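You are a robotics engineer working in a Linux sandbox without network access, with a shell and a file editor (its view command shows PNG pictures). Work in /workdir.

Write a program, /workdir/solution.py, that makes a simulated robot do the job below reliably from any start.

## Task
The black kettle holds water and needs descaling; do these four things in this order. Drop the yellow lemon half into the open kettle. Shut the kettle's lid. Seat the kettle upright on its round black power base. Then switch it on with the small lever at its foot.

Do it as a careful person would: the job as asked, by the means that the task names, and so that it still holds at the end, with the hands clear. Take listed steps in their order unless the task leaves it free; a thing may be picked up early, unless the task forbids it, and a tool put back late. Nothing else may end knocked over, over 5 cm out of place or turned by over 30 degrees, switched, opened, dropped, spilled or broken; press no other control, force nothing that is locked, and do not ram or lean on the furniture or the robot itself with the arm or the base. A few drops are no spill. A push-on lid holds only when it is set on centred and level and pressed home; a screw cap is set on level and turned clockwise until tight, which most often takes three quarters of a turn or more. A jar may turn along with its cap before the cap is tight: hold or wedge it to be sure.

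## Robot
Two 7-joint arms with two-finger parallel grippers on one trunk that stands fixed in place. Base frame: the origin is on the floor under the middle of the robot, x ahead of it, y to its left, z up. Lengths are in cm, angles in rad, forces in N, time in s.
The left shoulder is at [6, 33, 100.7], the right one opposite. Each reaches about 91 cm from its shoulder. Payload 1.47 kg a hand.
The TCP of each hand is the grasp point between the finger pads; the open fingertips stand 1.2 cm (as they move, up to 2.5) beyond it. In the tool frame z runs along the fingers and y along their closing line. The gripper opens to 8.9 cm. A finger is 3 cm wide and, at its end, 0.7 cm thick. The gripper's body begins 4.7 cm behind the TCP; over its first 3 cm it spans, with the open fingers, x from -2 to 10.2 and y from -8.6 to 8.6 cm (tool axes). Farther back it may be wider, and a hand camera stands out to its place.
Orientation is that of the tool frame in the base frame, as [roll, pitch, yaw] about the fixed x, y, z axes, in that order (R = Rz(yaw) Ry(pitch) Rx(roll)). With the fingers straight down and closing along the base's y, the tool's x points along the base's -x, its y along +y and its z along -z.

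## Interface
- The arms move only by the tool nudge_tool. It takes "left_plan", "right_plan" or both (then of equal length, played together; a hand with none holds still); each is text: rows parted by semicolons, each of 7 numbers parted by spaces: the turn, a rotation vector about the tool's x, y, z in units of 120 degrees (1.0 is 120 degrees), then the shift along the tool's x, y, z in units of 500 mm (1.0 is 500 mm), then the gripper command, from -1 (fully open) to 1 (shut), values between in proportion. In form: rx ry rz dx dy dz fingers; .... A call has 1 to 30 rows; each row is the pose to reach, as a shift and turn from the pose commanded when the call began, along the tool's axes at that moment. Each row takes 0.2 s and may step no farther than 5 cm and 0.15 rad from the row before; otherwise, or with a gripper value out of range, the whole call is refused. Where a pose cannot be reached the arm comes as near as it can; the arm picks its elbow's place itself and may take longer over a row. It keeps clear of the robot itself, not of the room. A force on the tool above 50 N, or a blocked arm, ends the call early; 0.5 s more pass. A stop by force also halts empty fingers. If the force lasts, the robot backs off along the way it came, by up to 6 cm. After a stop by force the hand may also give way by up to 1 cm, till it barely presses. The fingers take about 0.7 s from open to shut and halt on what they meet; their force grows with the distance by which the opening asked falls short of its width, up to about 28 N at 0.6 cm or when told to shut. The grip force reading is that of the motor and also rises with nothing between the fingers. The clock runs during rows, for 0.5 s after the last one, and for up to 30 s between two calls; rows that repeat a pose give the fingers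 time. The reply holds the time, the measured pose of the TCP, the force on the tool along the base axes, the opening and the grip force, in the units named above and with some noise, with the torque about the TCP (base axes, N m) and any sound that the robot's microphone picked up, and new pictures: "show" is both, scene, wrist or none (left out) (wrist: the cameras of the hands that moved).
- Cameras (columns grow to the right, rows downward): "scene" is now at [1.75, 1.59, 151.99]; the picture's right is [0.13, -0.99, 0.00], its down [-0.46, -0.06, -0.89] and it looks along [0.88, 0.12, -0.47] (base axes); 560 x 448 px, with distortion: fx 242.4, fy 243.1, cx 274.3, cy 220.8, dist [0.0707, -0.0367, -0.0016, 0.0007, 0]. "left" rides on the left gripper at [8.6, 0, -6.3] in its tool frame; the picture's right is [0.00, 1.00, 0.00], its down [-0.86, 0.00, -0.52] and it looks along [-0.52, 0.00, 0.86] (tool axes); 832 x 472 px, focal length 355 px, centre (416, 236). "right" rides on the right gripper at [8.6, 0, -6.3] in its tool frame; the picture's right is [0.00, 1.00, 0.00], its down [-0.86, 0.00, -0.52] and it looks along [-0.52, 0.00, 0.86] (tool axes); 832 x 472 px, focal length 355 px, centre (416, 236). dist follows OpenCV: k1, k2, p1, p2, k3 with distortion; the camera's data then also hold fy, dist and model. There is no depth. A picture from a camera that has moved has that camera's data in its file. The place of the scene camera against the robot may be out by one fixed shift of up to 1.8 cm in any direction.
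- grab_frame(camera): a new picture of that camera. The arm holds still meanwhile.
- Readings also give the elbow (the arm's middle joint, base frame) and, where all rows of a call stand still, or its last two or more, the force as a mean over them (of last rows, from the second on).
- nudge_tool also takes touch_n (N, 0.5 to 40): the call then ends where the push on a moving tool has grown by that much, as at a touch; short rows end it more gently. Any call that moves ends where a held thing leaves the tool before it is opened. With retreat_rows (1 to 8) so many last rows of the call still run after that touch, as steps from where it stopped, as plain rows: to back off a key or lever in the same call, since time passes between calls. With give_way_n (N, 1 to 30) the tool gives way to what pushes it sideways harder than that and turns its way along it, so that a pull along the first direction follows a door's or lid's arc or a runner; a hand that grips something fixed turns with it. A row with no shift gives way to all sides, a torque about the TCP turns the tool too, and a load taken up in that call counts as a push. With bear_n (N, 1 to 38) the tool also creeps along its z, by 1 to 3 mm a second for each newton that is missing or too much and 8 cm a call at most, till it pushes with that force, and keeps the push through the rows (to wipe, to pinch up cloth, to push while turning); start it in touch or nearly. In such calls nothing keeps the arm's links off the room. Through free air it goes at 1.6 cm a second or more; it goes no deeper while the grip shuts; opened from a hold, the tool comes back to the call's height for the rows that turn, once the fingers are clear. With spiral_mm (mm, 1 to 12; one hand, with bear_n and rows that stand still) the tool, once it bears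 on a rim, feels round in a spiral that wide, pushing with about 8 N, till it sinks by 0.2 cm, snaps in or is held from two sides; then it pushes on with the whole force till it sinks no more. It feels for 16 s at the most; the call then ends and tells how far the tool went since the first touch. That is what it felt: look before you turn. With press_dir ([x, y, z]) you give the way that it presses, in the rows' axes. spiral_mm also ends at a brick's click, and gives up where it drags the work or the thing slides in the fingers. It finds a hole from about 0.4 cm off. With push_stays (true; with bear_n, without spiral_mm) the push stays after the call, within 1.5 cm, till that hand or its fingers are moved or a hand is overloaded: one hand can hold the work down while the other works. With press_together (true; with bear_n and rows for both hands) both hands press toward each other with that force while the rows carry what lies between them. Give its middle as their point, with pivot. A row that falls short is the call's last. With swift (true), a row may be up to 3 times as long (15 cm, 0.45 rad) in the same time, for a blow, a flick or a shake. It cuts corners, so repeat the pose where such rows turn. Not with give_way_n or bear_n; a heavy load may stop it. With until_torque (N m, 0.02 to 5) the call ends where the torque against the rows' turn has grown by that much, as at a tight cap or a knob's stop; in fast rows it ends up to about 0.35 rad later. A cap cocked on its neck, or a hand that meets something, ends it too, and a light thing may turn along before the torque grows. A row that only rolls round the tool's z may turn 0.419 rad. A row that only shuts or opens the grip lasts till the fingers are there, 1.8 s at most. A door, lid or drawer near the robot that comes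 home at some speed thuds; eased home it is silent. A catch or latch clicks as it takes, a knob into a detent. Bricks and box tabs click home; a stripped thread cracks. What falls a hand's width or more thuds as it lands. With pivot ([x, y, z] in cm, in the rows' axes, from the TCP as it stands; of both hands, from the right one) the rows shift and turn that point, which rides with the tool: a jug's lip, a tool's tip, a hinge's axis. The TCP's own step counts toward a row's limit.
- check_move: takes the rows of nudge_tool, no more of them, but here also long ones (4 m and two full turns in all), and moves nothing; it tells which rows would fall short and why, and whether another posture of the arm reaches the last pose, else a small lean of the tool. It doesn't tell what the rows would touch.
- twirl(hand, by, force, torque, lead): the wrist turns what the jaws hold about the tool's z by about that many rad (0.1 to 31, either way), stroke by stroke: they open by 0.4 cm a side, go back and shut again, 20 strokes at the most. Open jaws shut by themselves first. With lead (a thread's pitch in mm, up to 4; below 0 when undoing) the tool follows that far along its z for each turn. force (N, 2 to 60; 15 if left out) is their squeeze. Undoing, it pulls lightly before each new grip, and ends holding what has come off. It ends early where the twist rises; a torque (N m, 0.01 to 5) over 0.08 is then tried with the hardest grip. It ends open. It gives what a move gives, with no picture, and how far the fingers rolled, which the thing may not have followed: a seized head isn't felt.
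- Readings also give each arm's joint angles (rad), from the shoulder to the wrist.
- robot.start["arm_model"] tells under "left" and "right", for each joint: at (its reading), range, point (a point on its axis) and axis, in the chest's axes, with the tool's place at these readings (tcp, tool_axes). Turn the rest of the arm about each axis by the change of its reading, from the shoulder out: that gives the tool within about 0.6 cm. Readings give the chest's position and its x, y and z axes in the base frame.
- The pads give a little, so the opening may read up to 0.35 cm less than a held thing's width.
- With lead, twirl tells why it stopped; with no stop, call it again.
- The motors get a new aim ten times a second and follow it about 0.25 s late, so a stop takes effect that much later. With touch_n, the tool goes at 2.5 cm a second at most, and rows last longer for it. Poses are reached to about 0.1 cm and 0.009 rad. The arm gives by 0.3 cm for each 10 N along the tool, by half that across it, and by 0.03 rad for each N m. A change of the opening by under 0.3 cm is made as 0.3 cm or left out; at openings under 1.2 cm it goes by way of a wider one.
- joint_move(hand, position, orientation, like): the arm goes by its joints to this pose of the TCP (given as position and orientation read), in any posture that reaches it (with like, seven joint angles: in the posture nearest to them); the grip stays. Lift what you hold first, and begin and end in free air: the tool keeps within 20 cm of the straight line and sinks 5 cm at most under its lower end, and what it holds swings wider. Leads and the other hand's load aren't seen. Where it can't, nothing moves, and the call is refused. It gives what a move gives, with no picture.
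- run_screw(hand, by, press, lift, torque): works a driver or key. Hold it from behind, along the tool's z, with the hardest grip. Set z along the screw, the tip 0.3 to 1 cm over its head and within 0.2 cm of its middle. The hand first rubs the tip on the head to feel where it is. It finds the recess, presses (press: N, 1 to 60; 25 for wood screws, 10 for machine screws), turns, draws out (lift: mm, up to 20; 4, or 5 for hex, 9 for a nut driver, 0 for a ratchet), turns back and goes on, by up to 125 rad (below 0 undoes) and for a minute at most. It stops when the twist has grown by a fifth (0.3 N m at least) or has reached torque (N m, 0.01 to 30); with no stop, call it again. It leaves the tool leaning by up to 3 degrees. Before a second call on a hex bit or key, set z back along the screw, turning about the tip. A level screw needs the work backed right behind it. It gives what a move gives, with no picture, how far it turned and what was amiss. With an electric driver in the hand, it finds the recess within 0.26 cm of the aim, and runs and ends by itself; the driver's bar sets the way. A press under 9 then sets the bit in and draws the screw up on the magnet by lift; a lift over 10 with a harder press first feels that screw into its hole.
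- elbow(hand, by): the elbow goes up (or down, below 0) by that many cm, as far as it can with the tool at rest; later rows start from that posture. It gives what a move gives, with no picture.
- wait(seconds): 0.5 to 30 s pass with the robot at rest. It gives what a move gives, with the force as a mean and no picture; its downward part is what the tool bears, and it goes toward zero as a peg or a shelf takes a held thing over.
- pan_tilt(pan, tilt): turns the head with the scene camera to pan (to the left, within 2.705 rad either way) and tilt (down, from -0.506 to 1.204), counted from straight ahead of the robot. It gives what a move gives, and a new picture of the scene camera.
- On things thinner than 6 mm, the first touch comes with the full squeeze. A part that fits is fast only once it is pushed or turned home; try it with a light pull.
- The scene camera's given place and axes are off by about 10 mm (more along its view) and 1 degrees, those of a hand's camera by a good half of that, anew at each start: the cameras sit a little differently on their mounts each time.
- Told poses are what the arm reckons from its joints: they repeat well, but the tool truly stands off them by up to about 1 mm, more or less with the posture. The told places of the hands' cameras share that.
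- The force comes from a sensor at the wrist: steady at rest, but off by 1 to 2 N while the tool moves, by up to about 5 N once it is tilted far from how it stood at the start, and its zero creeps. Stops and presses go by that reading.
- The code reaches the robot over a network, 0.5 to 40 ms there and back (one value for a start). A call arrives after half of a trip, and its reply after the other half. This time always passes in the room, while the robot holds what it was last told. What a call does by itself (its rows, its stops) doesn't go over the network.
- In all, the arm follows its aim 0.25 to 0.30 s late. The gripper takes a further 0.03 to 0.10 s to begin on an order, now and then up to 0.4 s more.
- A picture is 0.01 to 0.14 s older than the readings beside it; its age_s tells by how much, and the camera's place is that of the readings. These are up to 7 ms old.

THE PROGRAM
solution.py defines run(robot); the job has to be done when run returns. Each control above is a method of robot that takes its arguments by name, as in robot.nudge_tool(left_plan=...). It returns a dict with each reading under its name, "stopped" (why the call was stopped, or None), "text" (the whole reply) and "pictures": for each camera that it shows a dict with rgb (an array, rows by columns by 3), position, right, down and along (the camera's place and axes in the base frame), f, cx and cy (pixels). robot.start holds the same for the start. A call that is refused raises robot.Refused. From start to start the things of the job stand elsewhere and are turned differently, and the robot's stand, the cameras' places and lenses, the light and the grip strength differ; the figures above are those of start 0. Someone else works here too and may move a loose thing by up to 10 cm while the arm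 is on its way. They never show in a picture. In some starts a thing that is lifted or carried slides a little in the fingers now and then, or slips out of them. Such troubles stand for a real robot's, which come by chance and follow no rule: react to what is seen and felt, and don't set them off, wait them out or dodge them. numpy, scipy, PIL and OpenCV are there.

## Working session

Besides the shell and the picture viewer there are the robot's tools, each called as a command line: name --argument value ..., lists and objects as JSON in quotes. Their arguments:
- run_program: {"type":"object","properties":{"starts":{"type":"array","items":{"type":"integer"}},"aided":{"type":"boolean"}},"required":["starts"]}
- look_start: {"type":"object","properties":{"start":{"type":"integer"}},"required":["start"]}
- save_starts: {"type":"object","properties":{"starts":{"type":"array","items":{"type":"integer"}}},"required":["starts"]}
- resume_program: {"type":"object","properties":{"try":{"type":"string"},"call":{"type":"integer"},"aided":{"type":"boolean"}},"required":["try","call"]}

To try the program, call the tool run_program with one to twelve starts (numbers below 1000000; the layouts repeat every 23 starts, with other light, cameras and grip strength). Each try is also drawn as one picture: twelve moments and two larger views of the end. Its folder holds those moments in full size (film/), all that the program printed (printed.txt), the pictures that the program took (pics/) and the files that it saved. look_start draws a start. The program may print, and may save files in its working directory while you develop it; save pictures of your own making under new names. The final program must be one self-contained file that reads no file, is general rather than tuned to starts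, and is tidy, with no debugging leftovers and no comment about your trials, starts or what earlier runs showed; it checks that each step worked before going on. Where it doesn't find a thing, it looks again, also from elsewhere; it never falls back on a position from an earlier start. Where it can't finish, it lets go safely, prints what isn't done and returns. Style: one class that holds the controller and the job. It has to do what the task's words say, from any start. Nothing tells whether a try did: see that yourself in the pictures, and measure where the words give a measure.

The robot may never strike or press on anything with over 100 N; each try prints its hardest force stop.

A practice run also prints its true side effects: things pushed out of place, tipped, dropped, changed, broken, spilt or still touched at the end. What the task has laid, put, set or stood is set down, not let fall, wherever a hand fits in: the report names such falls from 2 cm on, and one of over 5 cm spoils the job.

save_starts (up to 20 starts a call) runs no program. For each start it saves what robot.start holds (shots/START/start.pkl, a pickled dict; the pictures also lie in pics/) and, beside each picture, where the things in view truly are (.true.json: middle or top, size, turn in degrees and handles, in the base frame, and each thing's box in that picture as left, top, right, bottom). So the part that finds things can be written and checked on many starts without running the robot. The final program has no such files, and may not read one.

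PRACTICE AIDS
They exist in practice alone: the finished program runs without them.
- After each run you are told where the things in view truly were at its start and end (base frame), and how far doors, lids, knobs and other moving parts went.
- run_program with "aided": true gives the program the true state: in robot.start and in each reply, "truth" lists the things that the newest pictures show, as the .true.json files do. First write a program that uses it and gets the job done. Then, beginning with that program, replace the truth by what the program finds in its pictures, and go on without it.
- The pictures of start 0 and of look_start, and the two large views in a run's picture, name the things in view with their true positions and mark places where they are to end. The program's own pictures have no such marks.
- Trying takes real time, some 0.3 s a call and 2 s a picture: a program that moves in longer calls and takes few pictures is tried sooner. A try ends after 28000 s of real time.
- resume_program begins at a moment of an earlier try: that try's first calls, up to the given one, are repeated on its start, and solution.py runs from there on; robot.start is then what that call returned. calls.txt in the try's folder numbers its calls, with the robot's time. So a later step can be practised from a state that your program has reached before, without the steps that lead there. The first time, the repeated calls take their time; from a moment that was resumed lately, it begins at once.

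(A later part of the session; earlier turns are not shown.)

View /tmp/m0.png

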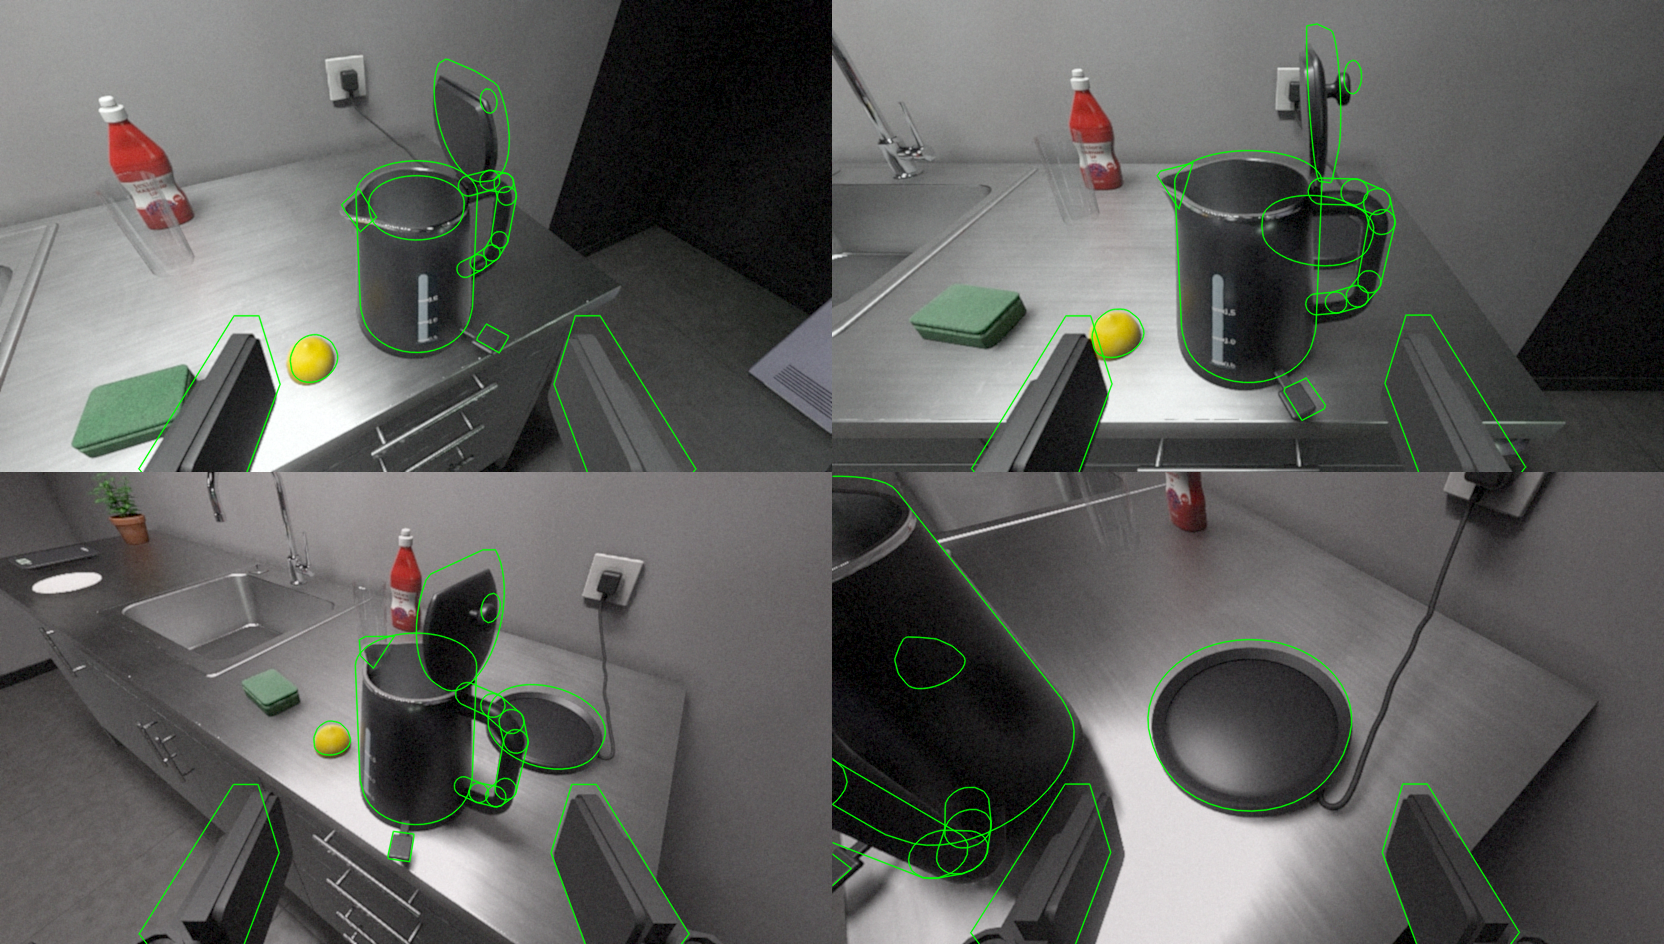

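```bash
cd /workdir && ls -la . dev src runs shots && cat src/a_head.py && cat dev/shape.py
```

```text
.:
total 40
drwxr-xr-x  8 agent agent 4096 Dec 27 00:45 .
drwxr-xr-x 22 root  root  4096 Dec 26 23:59 ..
drwxr-xr-x  2 agent agent 4096 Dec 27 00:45 dev
drwxr-xr-x  2 agent agent 4096 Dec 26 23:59 pics
drwxr-xr-x 11 agent agent 4096 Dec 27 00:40 runs
drwxr-xr-x 14 agent agent 4096 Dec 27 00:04 shots
-rw-r--r--  1 agent agent 7867 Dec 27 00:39 solution.py
drwxr-xr-x  2 agent agent 4096 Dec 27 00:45 src
drwxr-xr-x  3 agent agent 4096 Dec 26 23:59 start0

dev:
total 72
drwxr-xr-x 2 agent agent 4096 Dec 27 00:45 .
drwxr-xr-x 8 agent agent 4096 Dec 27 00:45 ..
-rw-r--r-- 1 agent agent 1927 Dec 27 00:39 armfit.py
-rw-r--r-- 1 agent agent 6437 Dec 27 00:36 base.py
-rw-r--r-- 1 agent agent  833 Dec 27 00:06 e1.py
-rw-r--r-- 1 agent agent 1798 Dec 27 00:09 e2.py
-rw-r--r-- 1 agent agent 1230 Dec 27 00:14 e3.py
-rw-r--r-- 1 agent agent  967 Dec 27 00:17 e4.py
-rw-r--r-- 1 agent agent 2880 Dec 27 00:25 e5.py
-rw-r--r-- 1 agent agent 1330 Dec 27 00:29 e6.py
-rw-r--r-- 1 agent agent 1149 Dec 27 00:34 e7.py
-rw-r--r-- 1 agent agent 1430 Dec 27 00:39 e8.py
-rw-r--r-- 1 agent agent  607 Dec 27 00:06 kin0.py
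-rw-r--r-- 1 agent agent  568 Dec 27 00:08 mont.py
-rw-r--r-- 1 agent agent 1206 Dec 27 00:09 rect.py
-rw-r--r-- 1 agent agent 1888 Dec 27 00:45 shape.py
-rw-r--r-- 1 agent agent  584 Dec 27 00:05 summ.py

runs:
total 44
drwxr-xr-x 11 agent agent 4096 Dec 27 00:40 .
drwxr-xr-x  8 agent agent 4096 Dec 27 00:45 ..
drwxr-xr-x  4 agent agent 4096 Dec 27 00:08 002_start2
drwxr-xr-x  4 agent agent 4096 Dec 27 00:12 003_start2
drwxr-xr-x  4 agent agent 4096 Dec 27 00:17 004_start2
drwxr-xr-x  4 agent agent 4096 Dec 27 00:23 005_start2
drwxr-xr-x  4 agent agent 4096 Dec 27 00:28 006_start2
drwxr-xr-x  4 agent agent 4096 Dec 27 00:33 007_start2
drwxr-xr-x  4 agent agent 4096 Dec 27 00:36 008_start3
drwxr-xr-x  4 agent agent 4096 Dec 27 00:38 009_start3
drwxr-xr-x  4 agent agent 4096 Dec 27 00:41 010_start3

shots:
total 56
drwxr-xr-x 14 agent agent 4096 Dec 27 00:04 .
drwxr-xr-x  8 agent agent 4096 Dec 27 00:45 ..
drwxr-xr-x  3 agent agent 4096 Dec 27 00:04 0
drwxr-xr-x  3 agent agent 4096 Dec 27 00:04 1
drwxr-xr-x  3 agent agent 4096 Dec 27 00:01 10
drwxr-xr-x  3 agent agent 4096 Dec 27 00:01 11
drwxr-xr-x  3 agent agent 4096 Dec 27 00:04 2
drwxr-xr-x  3 agent agent 4096 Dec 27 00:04 3
drwxr-xr-x  3 agent agent 4096 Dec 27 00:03 4
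drwxr-xr-x  3 agent agent 4096 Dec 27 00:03 5
drwxr-xr-x  3 agent agent 4096 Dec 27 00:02 6
drwxr-xr-x  3 agent agent 4096 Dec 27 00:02 7
drwxr-xr-x  3 agent agent 4096 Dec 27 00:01 8
drwxr-xr-x  3 agent agent 4096 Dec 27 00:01 9

src:
total 12
drwxr-xr-x 2 agent agent 4096 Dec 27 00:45 .
drwxr-xr-x 8 agent agent 4096 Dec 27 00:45 ..
-rw-r--r-- 1 agent agent 2314 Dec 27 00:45 a_head.py
"""Descale a kettle: lemon in, lid shut, kettle on its base, lever down.

Lengths are in cm and angles in rad. The pose of a thing is (x, y, z, yaw, tilt about x, tilt
about y). A kettle's own x axis runs from the middle of its foot toward its handle. The counter's
own frame lies at its front right corner, x toward the wall and y toward the sink.
"""
import math
import time

import cv2
import numpy as np
from scipy import ndimage
from scipy.spatial.transform import Rotation

HANDS = ("left", "right")
UP = np.array([0.0, 0.0, 1.0])


def unit(v):
    v = np.asarray(v, float)
    return v / (np.linalg.norm(v, axis=-1, keepdims=True) + 1e-12)


def wrap(angle):
    return (angle + np.pi) % (2 * np.pi) - np.pi


def _turn(angle, i, j):
    angle = np.asarray(angle, float)
    m = np.zeros(angle.shape + (3, 3))
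    m[..., i, i] = m[..., j, j] = np.cos(angle)
    m[..., j, i] = np.sin(angle)
    m[..., i, j] = -m[..., j, i]
    m[..., 3 - i - j, 3 - i - j] = 1.0
    return m


def rot_y(angle):
    return _turn(angle, 2, 0)


def rot_z(angle):
    return _turn(angle, 0, 1)


def rot(vector):
    return Rotation.from_rotvec(vector).as_matrix()


def rotvec(matrix):
    return Rotation.from_matrix(matrix).as_rotvec()


def axes_of(pose):
    return rot([pose[4], pose[5], 0.0]) @ rot_z(pose[3])


def placed(pose, points):
    """Points of a thing's own frame, in the base frame."""
    return np.asarray(points, float) @ axes_of(pose).T + pose[:3]


def aim(azimuth, pitch, roll=0.0):
    """Tool axes with the fingers along the azimuth, pitched down; camera on top at roll 0."""
    level = np.array([[0.0, 0.0, 1.0], [0.0, -1.0, 0.0], [1.0, 0.0, 0.0]])
    return rot_z(azimuth) @ rot_y(pitch) @ level @ rot_z(roll)


def lathe(profile, centre=(0.0, 0.0), count=48):
    """Points of a body of revolution, from (radius, height) pairs."""
    a = np.linspace(0, 2 * np.pi, count, endpoint=False)
    return np.vstack([np.c_[centre[0] + r * np.cos(a), centre[1] + r * np.sin(a), np.full(count, z)]
                      for r, z in profile])


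def ball(centre, radii):
    profile = [(math.cos(a), math.sin(a)) for a in np.linspace(-1.4, 1.4, 9)]
    return lathe(profile, count=16) * radii + centre


def box(xs, ys, zs):
    return np.array([(x, y, z) for x in xs for y in ys for z in zs], float)


exec(open('/workdir/src/a_head.py').read())
import pickle
np.set_printoptions(precision=2,suppress=True,linewidth=170)
PAR=dict(r0=7.0,r1=7.6,r2=7.7,r3=7.1,r4=6.4,z4=19.5,sp=8.0,spz=19.6,spl=16.,hb=12.6,ht=12.4,hz1=18.3,hz0=4.4,hzs=.6,hc=3.0,hr=1.15,hw=1.15,
 lr=6.45,lc=6.3,ll=11.0,l0=-.3,l1=.5,l2=1.1,kd=7.5,kn=2.6,kr=1.15,s0=10.,s1=13.,sw=1.2,sz0=2.,sz1=2.6,
 b0=8.8,b1=8.95,b2=8.9,m0=2.8,m1=2.65,m2=2.1,m3=1.1,m4=4.1,fx=1.5,fz=1.2,fy=4.45,ft=.7)
def shapes(p,lid=1.428):
    g=type('o',(),p)
    body=lathe([(g.r0,0),(g.r1,.6),(g.r2,2.),(g.r3,10),(g.r4,g.z4)])
    spout=np.array([(-g.sp,.5,g.spz),(-g.sp,-.5,g.spz),(-5.5,2.8,19.5),(-5.5,-2.8,19.5),(-6.6,0,g.spl)])
    c=g.hc;k=c*.293
    line=[(6.5,g.hz1),(g.ht-c,g.hz1),(g.ht-k,g.hz1-k),(g.ht,g.hz1-c),(g.hb,g.hz0+g.hzs+c),(g.hb-k,g.hz0+g.hzs+k),(g.hb-c,g.hz0+g.hzs*.7),(7.5,g.hz0)]
    B=[ball((x,0,z),(g.hr,g.hw,g.hr)) for x,z in line]
    handle=[np.vstack(B[i:i+2]) for i in range(len(B)-1)]
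    L=lathe([(g.lr-.2,g.l0),(g.lr,g.l1),(g.lr-2,g.l2)],(-g.lc,0));L[:,0]=np.maximum(L[:,0],-g.ll)
    kn=ball((-g.kd,0,g.kn),(g.kr,g.kr,.6))
    lidp=[q@rot_y(lid).T+[6.25,0,19.9] for q in(L,kn)]
    sw=box((g.s0,g.s1),(-g.sw,g.sw),(g.sz0,g.sz1))@rot_z(-np.pi/3).T
    return dict(kettle=[body,spout,*handle,*lidp,sw],base=[lathe([(g.b0,0),(g.b1,1.2),(g.b2,2.3)])],
      lemon=[lathe([(g.m0,0),(g.m1,1.2),(g.m2,2.4),(g.m3,3.4),(.3,g.m4)],count=32)],
      finger=[box((-g.fx,g.fx),(s*g.fy,s*(g.fy+g.ft)),(-2.8,g.fz)) for s in(1,-1)])
def project(p,m,X):
    A=np.c_[p['right'],p['down'],p['along']];d=((X-p['position'])@A-m[:3])@rot(m[3:])
    z=np.maximum(d[...,2],1);x=d[...,0]/z;y=d[...,1]/z
    if 'dist' in p:
        k1,k2,p1,p2,k3=p['dist'];r=np.minimum(x*x+y*y,2.5);f=1+k1*r+k2*r*r+k3*r**3
        x,y=x*f+2*p1*x*y+p2*(r+2*x*x),y*f+p1*(r+2*y*y)+2*p2*x*y
    return np.stack([p['cx']+p['f']*x,p['cy']+p.get('fy',p['f'])*y],-1)
```

```bash
cd /workdir && cat dev/base.py && cat dev/summ.py dev/mont.py dev/rect.py
```

```text
import math, pickle
import numpy as np, cv2
from scipy.spatial.transform import Rotation as Rot, Slerp
np.set_printoptions(precision=2,suppress=True,linewidth=170)
def unit(v):
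    v=np.asarray(v,float); return v/np.linalg.norm(v,axis=-1,keepdims=True)
def rz(a):
    a=np.asarray(a,float);c,s=np.cos(a),np.sin(a);R=np.zeros(a.shape+(3,3));R[...,0,0]=c;R[...,1,1]=c;R[...,0,1]=-s;R[...,1,0]=s;R[...,2,2]=1;return R
def ry(a):
    a=np.asarray(a,float);c,s=np.cos(a),np.sin(a);R=np.zeros(a.shape+(3,3));R[...,0,0]=c;R[...,2,2]=c;R[...,0,2]=s;R[...,2,0]=-s;R[...,1,1]=1;return R
def tool(az,pitch,roll=0.):
    """fingers along azimuth az, pitch below level; camera on top at roll 0"""
    return rz(az)@ry(pitch)@np.array([[0,0,1.],[0,-1,0],[1,0,0]])@rz(roll)
UP=np.array([5.25,0,29.3]);FORE=np.array([-7.75,0,34.25]);HAND=np.array([-7.6,0,24.68]);R0=np.diag([-1.,-1,1])
LO=np.array([-3.054,-2.024,-3.054,-.052,-3.054,-1.658,-3.054]);HI=np.array([3.054,2.059,3.054,3.159,3.054,3.106,3.054])
SH={'left':np.array([6,33,100.7]),'right':np.array([6,-33,100.7])}
SG={'left':np.array([-1,1,-1,1,-1,1,-1.]),'right':np.ones(7)}
def fk(h,q):
    q=np.asarray(q)*SG[h]
    R3=rz(q[...,0])@ry(q[...,1])@rz(q[...,2]);E=SH[h]+R3@UP
    R4=R3@ry(q[...,3]);W=E+R4@FORE
    R6=R4@rz(q[...,4])@ry(q[...,5]);return W+R6@HAND,R6@rz(q[...,6])@R0,E,W
def ik(h,p,R,n=49):
    q7=np.linspace(-2.95,2.95,n)
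    R6=R@R0@rz(-q7);W=p-R6@HAND-SH[h];d=np.linalg.norm(W,axis=1)
    a,b=np.linalg.norm(UP),np.linalg.norm(FORE)
    c=(d*d-a*a-b*b)/(2*a*b);ok=np.abs(c)<1
    if not ok.any(): return np.zeros((0,7))
    q7,R6,W,d,c=q7[ok],R6[ok],W[ok],d[ok],c[ok]
    q4=np.arccos(c)+.39982
    R4=ry(q4);w=unit(UP+R4@FORE);u=W/d[:,None]
    n0=np.cross(w,[0,1,0]);a5=R4[:,:,2];al=(a5*w).sum(1);be=(a5*n0).sum(1)
    a6=R6[:,:,1];k=(a6*u).sum(1);e1=a6-k[:,None]*u;s=np.linalg.norm(e1,axis=1)+1e-9;e1/=s[:,None];e2=np.cross(u,e1)
    cs=-al*k/(be*s);ok=np.abs(cs)<=1;out=[]
    for sg in(1,-1):
        nn=(cs[:,None]*e1+sg*np.sqrt(np.maximum(0,1-cs*cs))[:,None]*e2)
        R3=np.stack([u,np.cross(nn,u),nn],2)@np.stack([w,np.tile([0,1.,0],(len(w),1)),n0],1)
        M=(R3@R4).transpose(0,2,1)@R6
        q5=np.arctan2(-M[:,0,1],M[:,1,1]);q6=np.arctan2(-M[:,2,0],M[:,2,2])
        for f in(1,-1):
            q2=f*np.arccos(np.clip(R3[:,2,2],-1,1));q1=np.arctan2(f*R3[:,1,2],f*R3[:,0,2]);q3=np.arctan2(f*R3[:,2,1],-f*R3[:,2,0])
            out.append(np.stack([q1,q2,q3,q4,q5,q6,q7],1)[ok])
    q=np.concatenate(out)*SG[h]
    return q[((q>LO)&(q<HI)).all(1)]
class Bot:
    def __init__(s,robot):
        s.r=robot;s.st=dict(robot.start);s.grip={h:-1. if s.st[h+'_finger_gap']>2.5 else 1. for h in SH};s.log=[];s.truth={};s.up(robot.start)
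    def up(s,r):
        s.st.update(r)
        s.snd=s.snd+[l[:70] for l in r['text'].split('\n') if not l.startswith(('left','right','clock','chest','head','taken','truth'))]
        for t in r.get('truth',[]) or []:
            s.truth.setdefault(t['name'],{}).update(t)
        for c,p in (r.get('pictures') or {}).items():
            s.log.append((c,p,{k:v for k,v in s.st.items() if k not in('pictures','text','arm_model')}))
        return r
    def pose(s,h): return np.array(s.st[h+'_position']),Rot.from_euler('xyz',s.st[h+'_orientation']).as_matrix()
    def q(s,h): return np.array(s.st[h+'_joint angles'])
    def rows(s,h,way,step=4.,turn=.12):
        p0,R0=s.pose(h);p,R=p0,R0;rows=[]
        for p1,R1 in way:
            p1=np.asarray(p1,float);rv=Rot.from_matrix(R.T@R1).as_rotvec()
            n=max(1,math.ceil(max(np.linalg.norm(p1-p)/step,np.linalg.norm(rv)/turn)))
            for i in range(1,n+1): rows.append((p+(p1-p)*i/n,R@Rot.from_rotvec(rv*i/n).as_matrix()))
            p,R=p1,R1
        return rows
    def text(s,h,rows):
        p0,R0=s.pose(h)
        return ';'.join(' '.join('%.5f'%v for v in(*(Rot.from_matrix(R0.T@R).as_rotvec()/(2*np.pi/3)),*(R0.T@(p-p0)/50),s.grip[h])) for p,R in rows)
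    def move(s,h,p,R=None,step=4.,turn=.12,**kw):
        if R is None:R=s.pose(h)[1]
        rows=s.rows(h,[(p,R)],step,turn)
        for i in range(0,len(rows),30):
            r=s.up(s.r.nudge_tool(**{h+'_plan':s.text(h,rows[i:i+30])},**kw))
            if r['stopped']: print('stopped',r['stopped']);break
        return r
    def fingers(s,h,g,n=4):
        s.grip[h]=g;return s.up(s.r.nudge_tool(**{h+'_plan':s.text(h,[s.pose(h)]*n)}))
    def jmove(s,h,p,R,like=None):
        if like is None:
            Q=ik(h,np.array(p,float),R)
            if not len(Q): print('no ik',h,p);return None
            E=fk(h,Q)[2];c=np.abs(Q-s.q(h)).sum(1)+np.maximum(0,115-E[:,2])*.2+10*np.maximum(0,.3-np.minimum(Q-LO,HI-Q).min(1));like=Q[c.argmin()]
        q0=s.q(h);like=np.array(like);n=math.ceil(np.abs(like-q0).max()/.7+1e-9)
        for i in range(1,n+1):
            q=q0+(like-q0)*i/n;p,R,_,_=fk(h,q)
            try: r=s.up(s.r.joint_move(hand=h,position=[float(v) for v in p],orientation=Rot.from_matrix(R).as_euler('xyz').tolist(),like=[float(v) for v in q]))
            except s.r.Refused as e: print('refused',i,n,q,p,e);r=None
            else:
                if np.abs(s.q(h)-q).max()>.15: print('off',q,s.q(h))
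        return r
    def view(s,h,target,az,el,dist,roll=0.):
        """camera looks at target from dist, view direction az, el below level"""
        R=tool(az,el-.5435,roll);d=R@np.array([-.517,0,.856]);p=np.array(target)-d*dist-R@[8.6,0,-6.3]
        if s.jmove(h,p,R): return s.up(s.r.grab_frame(camera=h))
    def show(s,h,tag=''):
        p,R=s.pose(h);print(tag,'t',s.st['clock'],'p',p,'rpy',np.round(s.st[h+'_orientation'],3).tolist(),'F',s.st[h+'_ft_force'],'M',s.st[h+'_moment'],'gap',s.st[h+'_finger_gap'],s.st[h+'_finger_force'],'q',s.q(h))
    def save(s): pickle.dump(s.log,open('log.pkl','wb'))
    def kettle(s):
        k=s.truth['kettle'];y=math.radians(k['yaw']);return np.array(k['centre'][:2]+[k['foot_top_z'][0]])-3.17*np.array([math.cos(y),math.sin(y),0]),y
    def tr(b,h,tag):
        snd=b.snd;b.snd=[]
        b.up(b.r.grab_frame(camera='scene'));k=b.truth['kettle'];p,R=b.pose(h);s=b.st
        print(tag,'p',p,'rpy',np.round(np.degrees(Rot.from_matrix(R@tool(0,0).T).as_euler('xyz')),1),'F',s[h+'_ft_force'],'M',s[h+'_moment'],'gap',s[h+'_finger_gap'],s[h+'_finger_force'],'|',k['centre'],k['yaw'],'tilt',k['tilt'],'foot',k['foot_top_z'][0],'lid',b.truth['kettle lid']['now'],snd)
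    snd=[]
def gapcmd(g): return float(np.clip(1-2*g/8.9,-1,1))
import json,pickle,sys,numpy as np
for i in map(int,sys.argv[1:]):
    s=pickle.load(open(f'shots/{i}/start.pkl','rb'))
    T={}
    for c in ('scene','left','right'):
        for t in json.load(open(f'shots/{i}/pics/000_{c}.true.json'))['things']: T[t['name']]=t
    print('==',i,'L',s['left_position'],'R',s['right_position'],'chest',s['chest position'],s['head pan, tilt'],s['pictures']['scene']['position'],s['pictures']['scene']['f'],s['pictures']['left']['f'])
    for n,t in T.items():
        print('   ',n,{k:v for k,v in t.items() if k not in('name','box','moves','tilt')})
import sys
from PIL import Image
import numpy as np
# usage: mont.py out cols scale gamma files...
out,cols,sc,g=sys.argv[1],int(sys.argv[2]),float(sys.argv[3]),float(sys.argv[4]);fs=sys.argv[5:]
ims=[Image.open(f).convert('RGB') for f in fs]
ims=[Image.fromarray((255*(np.array(i)/255.)**g).astype('uint8')).resize((int(i.width*sc),int(i.height*sc)),Image.LANCZOS) for i in ims]
w=max(i.width for i in ims);h=max(i.height for i in ims)
W=Image.new('RGB',(w*cols,h*((len(ims)+cols-1)//cols)))
for k,i in enumerate(ims): W.paste(i,((k%cols)*w,(k//cols)*h))
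W.save(out)
exec(open('dev/base.py').read())
def proj(p,X):
    d=np.asarray(X,float)-p['position'];z=d@p['along'];x=d@p['right']/z;y=d@p['down']/z
    if 'dist' in p:
        k1,k2,p1,p2,k3=p['dist'];r=x*x+y*y;f=1+k1*r+k2*r*r+k3*r**3
        x,y=x*f+2*p1*x*y+p2*(r+2*x*x),y*f+p1*(r+2*y*y)+2*p2*x*y
    return np.stack([p['cx']+p['f']*x,p['cy']+p.get('fy',p['f'])*y],-1)
def rect(p,O,U,V,ur,vr,s=25,g=.55,grid=2):
    u=np.arange(ur[0],ur[1],1/s);v=np.arange(vr[1],vr[0],-1/s)
    X=O+u[None,:,None]*np.array(U)+v[:,None,None]*np.array(V)
    m=proj(p,X).astype('f4');im=cv2.remap(p['rgb'],m[...,0],m[...,1],cv2.INTER_CUBIC)
    im=(255*(im/255.)**g).astype('uint8');o=im.copy()
    for a in range(int(ur[0]),int(ur[1])+1):
        if a%grid==0: x=int((a-ur[0])*s);cv2.line(o,(x,0),(x,o.shape[0]),(0,255,0),1);cv2.putText(im,str(a),(x+2,12),0,.4,(255,255,0));cv2.putText(o,str(a),(x+2,12),0,.4,(255,255,0))
    for a in range(int(vr[0]),int(vr[1])+1):
        if a%grid==0: y=int((vr[1]-a)*s);cv2.line(o,(0,y),(o.shape[1],y),(0,255,0),1);cv2.putText(im,str(a),(2,y-2),0,.4,(255,255,0));cv2.putText(o,str(a),(2,y-2),0,.4,(255,255,0))
    return cv2.addWeighted(im,.75,o,.25,0)
def sv(f,im): cv2.imwrite(f,im[...,::-1])
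```

```bash
cd /workdir && python3 dev/summ.py 0 1 2 3 4 5 6 7 8 9 10 11 | cut -c1-260; python3 dev/mont.py pics/m.png 3 1.1 0.7 shots/{0,1,2,3,4,5,6,7,8,9,10,11}/pics/000_scene.png
```

```text
== 0 L [28.79, 14.03, 129.68] R [28.94, -13.74, 131.79] chest [0.0, -0.0, 100.71] [0.133, 0.483] [  1.75   1.59 151.99] 242.4 355.2
    lemon half {'centre': [60.2, 29.9, 93.0], 'size': [5.8, 5.5, 4.1], 'yaw': -132.0, 'foot_top_z': [91.0, 95.1]}
    kettle {'centre': [72.2, -10.4, 100.8], 'size': [21.9, 15.6, 19.6], 'yaw': -179.0, 'foot_top_z': [91.0, 110.6], 'handles': [[62.8, -10.7, 102.3]]}
    kettle lid {'centre': [70.0, -10.5, 116.6], 'handles': [[67.9, -10.5, 118.6]], 'axis': [0.03, -1.0, 0.0], 'pivot': [69.1, -10.5, 110.9], 'now': 81.8, 'shut_open': [0.0, 82.0]}
    kettle base {'top': [84.7, 5.9, 92.7], 'size': [2.0, 2.0], 'yaw': -82.0}
    kettle switch {'centre': [69.5, -0.8, 93.2], 'handles': [[69.2, -0.4, 93.6]], 'axis': [-0.85, -0.52, 0.0], 'pivot': [71.5, -4.2, 93.2], 'now': 0.0, 'shut_open': [0.0, 14.0]}
== 1 L [25.4, 19.6, 129.69] R [31.58, -5.5, 129.65] chest [0.01, 0.0, 100.69] [0.194, 0.826] [ -0.2    1.95 148.15] 271.3 355.2
    lemon half {'centre': [88.7, 30.8, 93.0], 'size': [5.8, 5.5, 4.1], 'yaw': -8.0, 'foot_top_z': [91.0, 95.1]}
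    kettle {'centre': [49.2, 14.5, 100.8], 'size': [21.9, 15.6, 19.6], 'yaw': -116.0, 'foot_top_z': [91.0, 110.6], 'handles': [[45.0, 6.1, 102.3]]}
    kettle lid {'centre': [48.3, 12.5, 116.6], 'handles': [[47.3, 10.7, 118.6]], 'axis': [0.9, -0.44, 0.0], 'pivot': [47.8, 11.8, 110.9], 'now': 81.8, 'shut_open': [0.0, 82.0]}
    kettle base {'top': [79.3, -13.0, 92.7], 'size': [2.0, 2.0], 'yaw': -170.0}
    kettle switch {'centre': [39.4, 16.6, 93.2], 'handles': [[38.9, 16.6, 93.6]], 'axis': [0.06, -1.0, 0.0], 'pivot': [43.3, 16.9, 93.2], 'now': 0.0, 'shut_open': [0.0, 14.0]}
== 2 L [28.16, 15.29, 129.67] R [30.68, -9.27, 129.67] chest [-0.01, -0.0, 100.69] [0.271, 0.653] [  0.69   3.02 150.01] 268.1 355.2
    lemon half {'centre': [57.4, 25.4, 93.0], 'size': [5.8, 5.5, 4.1], 'yaw': 171.0, 'foot_top_z': [91.0, 95.1]}
    kettle {'centre': [58.5, 7.2, 100.8], 'size': [21.9, 15.6, 19.6], 'yaw': -94.0, 'foot_top_z': [91.0, 110.6], 'handles': [[57.8, -2.1, 102.3]]}
    kettle lid {'centre': [58.4, 5.1, 116.6], 'handles': [[58.2, 3.0, 118.6]], 'axis': [1.0, -0.07, 0.0], 'pivot': [58.3, 4.2, 110.9], 'now': 81.8, 'shut_open': [0.0, 82.0]}
    kettle base {'top': [79.2, -0.8, 92.7], 'size': [2.0, 2.0], 'yaw': 92.0}
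    kettle switch {'centre': [48.7, 5.6, 93.2], 'handles': [[48.2, 5.3, 93.6]], 'axis': [0.43, -0.9, 0.0], 'pivot': [52.2, 7.2, 93.2], 'now': 0.0, 'shut_open': [0.0, 14.0]}
== 3 L [28.12, 15.31, 131.93] R [29.89, -11.53, 129.67] chest [0.01, -0.01, 100.69] [-0.072, 0.555] [  1.55  -0.84 151.14] 250.3 355.2
    lemon half {'centre': [57.0, 22.1, 93.0], 'size': [5.8, 5.5, 4.1], 'yaw': 32.0, 'foot_top_z': [91.0, 95.1]}
    kettle {'centre': [60.7, 3.6, 100.8], 'size': [21.9, 15.6, 19.6], 'yaw': 82.0, 'foot_top_z': [91.0, 110.6], 'handles': [[62.0, 12.8, 102.3]]}
    kettle lid {'centre': [60.9, 5.7, 116.6], 'handles': [[61.3, 7.8, 118.6]], 'axis': [-0.99, 0.14, 0.0], 'pivot': [61.1, 6.6, 110.9], 'now': 81.8, 'shut_open': [0.0, 82.0]}
    kettle base {'top': [87.7, 13.5, 92.7], 'size': [2.0, 2.0], 'yaw': 173.0}
== 4 L [29.6, 12.23, 129.64] R [28.99, -13.7, 129.7] chest [0.01, 0.01, 100.69] [-0.246, 0.604] [  1.    -2.82 150.56] 290.5 355.2
    lemon half {'centre': [73.2, 9.8, 93.0], 'size': [5.8, 5.5, 4.1], 'yaw': 54.0, 'foot_top_z': [91.0, 95.1]}
    kettle {'centre': [64.0, -13.4, 100.8], 'size': [21.9, 15.6, 19.6], 'yaw': -130.0, 'foot_top_z': [91.0, 110.6], 'handles': [[58.0, -20.6, 102.3]]}
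    kettle lid {'centre': [62.6, -15.1, 116.6], 'handles': [[61.2, -16.7, 118.6]], 'axis': [0.77, -0.64, 0.0], 'pivot': [62.0, -15.7, 110.9], 'now': 81.8, 'shut_open': [0.0, 82.0]}
    kettle base {'top': [94.5, 19.7, 92.7], 'size': [2.0, 2.0], 'yaw': -174.0}
    kettle switch {'centre': [55.0, -9.1, 93.2], 'handles': [[54.5, -9.0, 93.6]], 'axis': [-0.18, -0.98, 0.0], 'pivot': [58.9, -9.8, 93.2], 'now': 0.0, 'shut_open': [0.0, 14.0]}
== 5 L [28.35, 52.09, 129.68] R [29.25, -13.13, 129.69] chest [0.01, -0.0, 100.7] [-0.068, 0.742] [  0.54  -0.73 149.03] 250.9 355.2
    lemon half {'centre': [71.3, 42.4, 93.0], 'size': [5.8, 5.5, 4.1], 'yaw': -127.0, 'foot_top_z': [91.0, 95.1]}
    kettle {'centre': [57.7, -12.1, 100.8], 'size': [21.9, 15.6, 19.6], 'yaw': 89.0, 'foot_top_z': [91.0, 110.6], 'handles': [[57.9, -2.7, 102.3]]}
    kettle lid {'centre': [57.7, -9.9, 116.6], 'handles': [[57.8, -7.8, 118.6]], 'axis': [-1.0, 0.02, 0.0], 'pivot': [57.7, -9.1, 110.9], 'now': 81.8, 'shut_open': [0.0, 82.0]}
    kettle base {'top': [84.7, 0.9, 92.7], 'size': [2.0, 2.0], 'yaw': -101.0}
    kettle switch {'centre': [67.4, -9.9, 93.2], 'handles': [[67.8, -9.7, 93.6]], 'axis': [-0.48, 0.88, 0.0], 'pivot': [63.9, -11.8, 93.2], 'now': 0.0, 'shut_open': [0.0, 14.0]}
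== 6 L [27.72, 16.16, 132.42] R [30.04, -11.09, 129.67] chest [0.01, 0.01, 100.69] [0.054, 0.641] [  1.14   0.61 150.14] 285.5 355.2
    lemon half {'centre': [58.8, 35.2, 93.0], 'size': [5.8, 5.5, 4.1], 'yaw': 110.0, 'foot_top_z': [91.0, 95.1]}
    kettle {'centre': [52.8, 8.5, 100.8], 'size': [21.9, 15.6, 19.6], 'yaw': -5.0, 'foot_top_z': [91.0, 110.6], 'handles': [[62.2, 7.7, 102.3]]}
    kettle lid {'centre': [55.0, 8.4, 116.6], 'handles': [[57.1, 8.1, 118.6]], 'axis': [0.09, 1.0, 0.0], 'pivot': [55.8, 8.3, 110.9], 'now': 81.8, 'shut_open': [0.0, 82.0]}
    kettle base {'top': [73.3, -16.6, 92.7], 'size': [2.0, 2.0], 'yaw': 98.0}
    kettle switch {'centre': [54.3, -1.3, 93.2], 'handles': [[54.5, -1.8, 93.6]], 'axis': [0.91, 0.41, 0.0], 'pivot': [52.7, 2.3, 93.2], 'now': 0.0, 'shut_open': [0.0, 14.0]}
== 7 L [30.39, 49.43, 129.65] R [28.28, -15.02, 129.68] chest [-0.01, 0.02, 100.71] [0.082, 0.447] [  1.94   1.   152.43] 254.5 355.2
    lemon half {'centre': [79.1, 23.7, 93.0], 'size': [5.8, 5.5, 4.1], 'yaw': 87.0, 'foot_top_z': [91.0, 95.1]}
    kettle {'centre': [80.9, -17.7, 100.8], 'size': [21.9, 15.6, 19.6], 'yaw': 8.0, 'foot_top_z': [91.0, 110.6], 'handles': [[90.2, -16.4, 102.3]]}
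    kettle lid {'centre': [83.0, -17.3, 116.6], 'handles': [[85.1, -17.1, 118.6]], 'axis': [-0.14, 0.99, 0.0], 'pivot': [83.9, -17.3, 110.9], 'now': 81.8, 'shut_open': [0.0, 82.0]}
    kettle base {'top': [70.1, 5.5, 92.7], 'size': [2.0, 2.0], 'yaw': 166.0}
    kettle switch {'centre': [84.6, -26.9, 93.2], 'handles': [[84.9, -27.3, 93.6]], 'axis': [0.79, 0.61, 0.0], 'pivot': [82.2, -23.8, 93.2], 'now': 0.0, 'shut_open': [0.0, 14.0]}
== 8 L [30.4, 10.04, 129.75] R [30.28, -10.48, 129.67] chest [0.01, 0.0, 100.7] [-0.01, 0.648] [ 1.1300e+00 -1.2000e-01  1.5006e+02] 265.1 355.2
    lemon half {'centre': [69.3, 29.3, 93.0], 'size': [5.8, 5.5, 4.1], 'yaw': -55.0, 'foot_top_z': [91.0, 95.1]}
    kettle {'centre': [60.4, -1.6, 100.8], 'size': [21.9, 15.6, 19.6], 'yaw': -90.0, 'foot_top_z': [91.0, 110.6], 'handles': [[60.4, -10.9, 102.3]]}
    kettle lid {'centre': [60.4, -3.7, 116.6], 'handles': [[60.4, -5.8, 118.6]], 'axis': [1.0, 0.0, 0.0], 'pivot': [60.4, -4.6, 110.9], 'now': 81.8, 'shut_open': [0.0, 82.0]}
    kettle base {'top': [89.6, -16.5, 92.7], 'size': [2.0, 2.0], 'yaw': -53.0}
    kettle switch {'centre': [50.7, -4.0, 93.2], 'handles': [[50.3, -4.2, 93.6]], 'axis': [0.5, -0.87, 0.0], 'pivot': [54.1, -2.0, 93.2], 'now': 0.0, 'shut_open': [0.0, 14.0]}
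== 9 L [31.59, 5.3, 129.66] R [28.23, -15.11, 132.14] chest [0.0, -0.01, 100.7] [-0.124, 0.759] [  0.37  -1.32 148.85] 248.0 355.2
    lemon half {'centre': [56.9, 17.2, 93.0], 'size': [5.8, 5.5, 4.1], 'yaw': -55.0, 'foot_top_z': [91.0, 95.1]}
    kettle {'centre': [78.9, -19.3, 100.8], 'size': [21.9, 15.6, 19.6], 'yaw': -66.0, 'foot_top_z': [91.0, 110.6], 'handles': [[82.6, -27.9, 102.3]]}
    kettle lid {'centre': [79.8, -21.3, 116.6], 'handles': [[80.6, -23.2, 118.6]], 'axis': [0.92, 0.4, 0.0], 'pivot': [80.1, -22.1, 110.9], 'now': 81.8, 'shut_open': [0.0, 82.0]}
    kettle base {'top': [86.2, 9.0, 92.7], 'size': [2.0, 2.0], 'yaw': 176.0}
    kettle switch {'centre': [71.0, -25.4, 93.2], 'handles': [[70.7, -25.8, 93.6]], 'axis': [0.8, -0.59, 0.0], 'pivot': [73.3, -22.2, 93.2], 'now': 0.0, 'shut_open': [0.0, 14.0]}
== 10 L [27.24, 16.85, 131.82] R [30.99, -8.38, 129.61] chest [-0.01, -0.01, 100.7] [0.077, 0.611] [  1.28   0.88 150.48] 254.5 355.2
    lemon half {'centre': [93.7, 21.4, 93.0], 'size': [5.8, 5.5, 4.1], 'yaw': -3.0, 'foot_top_z': [91.0, 95.1]}
    kettle {'centre': [64.5, 8.5, 100.8], 'size': [21.9, 15.6, 19.6], 'yaw': -137.0, 'foot_top_z': [91.0, 110.6], 'handles': [[57.7, 2.1, 102.3]]}
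    kettle lid {'centre': [63.0, 7.0, 116.6], 'handles': [[61.4, 5.6, 118.6]], 'axis': [0.68, -0.73, 0.0], 'pivot': [62.3, 6.5, 110.9], 'now': 81.8, 'shut_open': [0.0, 82.0]}
    kettle base {'top': [90.2, -20.8, 92.7], 'size': [2.0, 2.0], 'yaw': 60.0}
    kettle switch {'centre': [56.2, 13.9, 93.2], 'handles': [[55.7, 14.1, 93.6]], 'axis': [-0.29, -0.96, 0.0], 'pivot': [59.9, 12.8, 93.2], 'now': 0.0, 'shut_open': [0.0, 14.0]}
== 11 L [30.19, 10.78, 132.82] R [29.18, -13.25, 129.65] chest [-0.0, -0.0, 100.7] [-0.199, 0.635] [  0.97  -2.25 150.21] 248.9 355.2
    lemon half {'centre': [69.4, 8.3, 93.0], 'size': [5.8, 5.5, 4.1], 'yaw': 90.0, 'foot_top_z': [91.0, 95.1]}
    kettle {'centre': [59.3, -10.3, 100.8], 'size': [21.9, 15.6, 19.6], 'yaw': 96.0, 'foot_top_z': [91.0, 110.6], 'handles': [[58.3, -1.0, 102.3]]}
    kettle lid {'centre': [59.0, -8.1, 116.6], 'handles': [[58.8, -6.0, 118.6]], 'axis': [-0.99, -0.1, 0.0], 'pivot': [59.0, -7.3, 110.9], 'now': 81.8, 'shut_open': [0.0, 82.0]}
    kettle switch {'centre': [68.6, -6.9, 93.2], 'handles': [[69.0, -6.6, 93.6]], 'axis': [-0.59, 0.81, 0.0], 'pivot': [65.4, -9.2, 93.2], 'now': 0.0, 'shut_open': [0.0, 14.0]}
```

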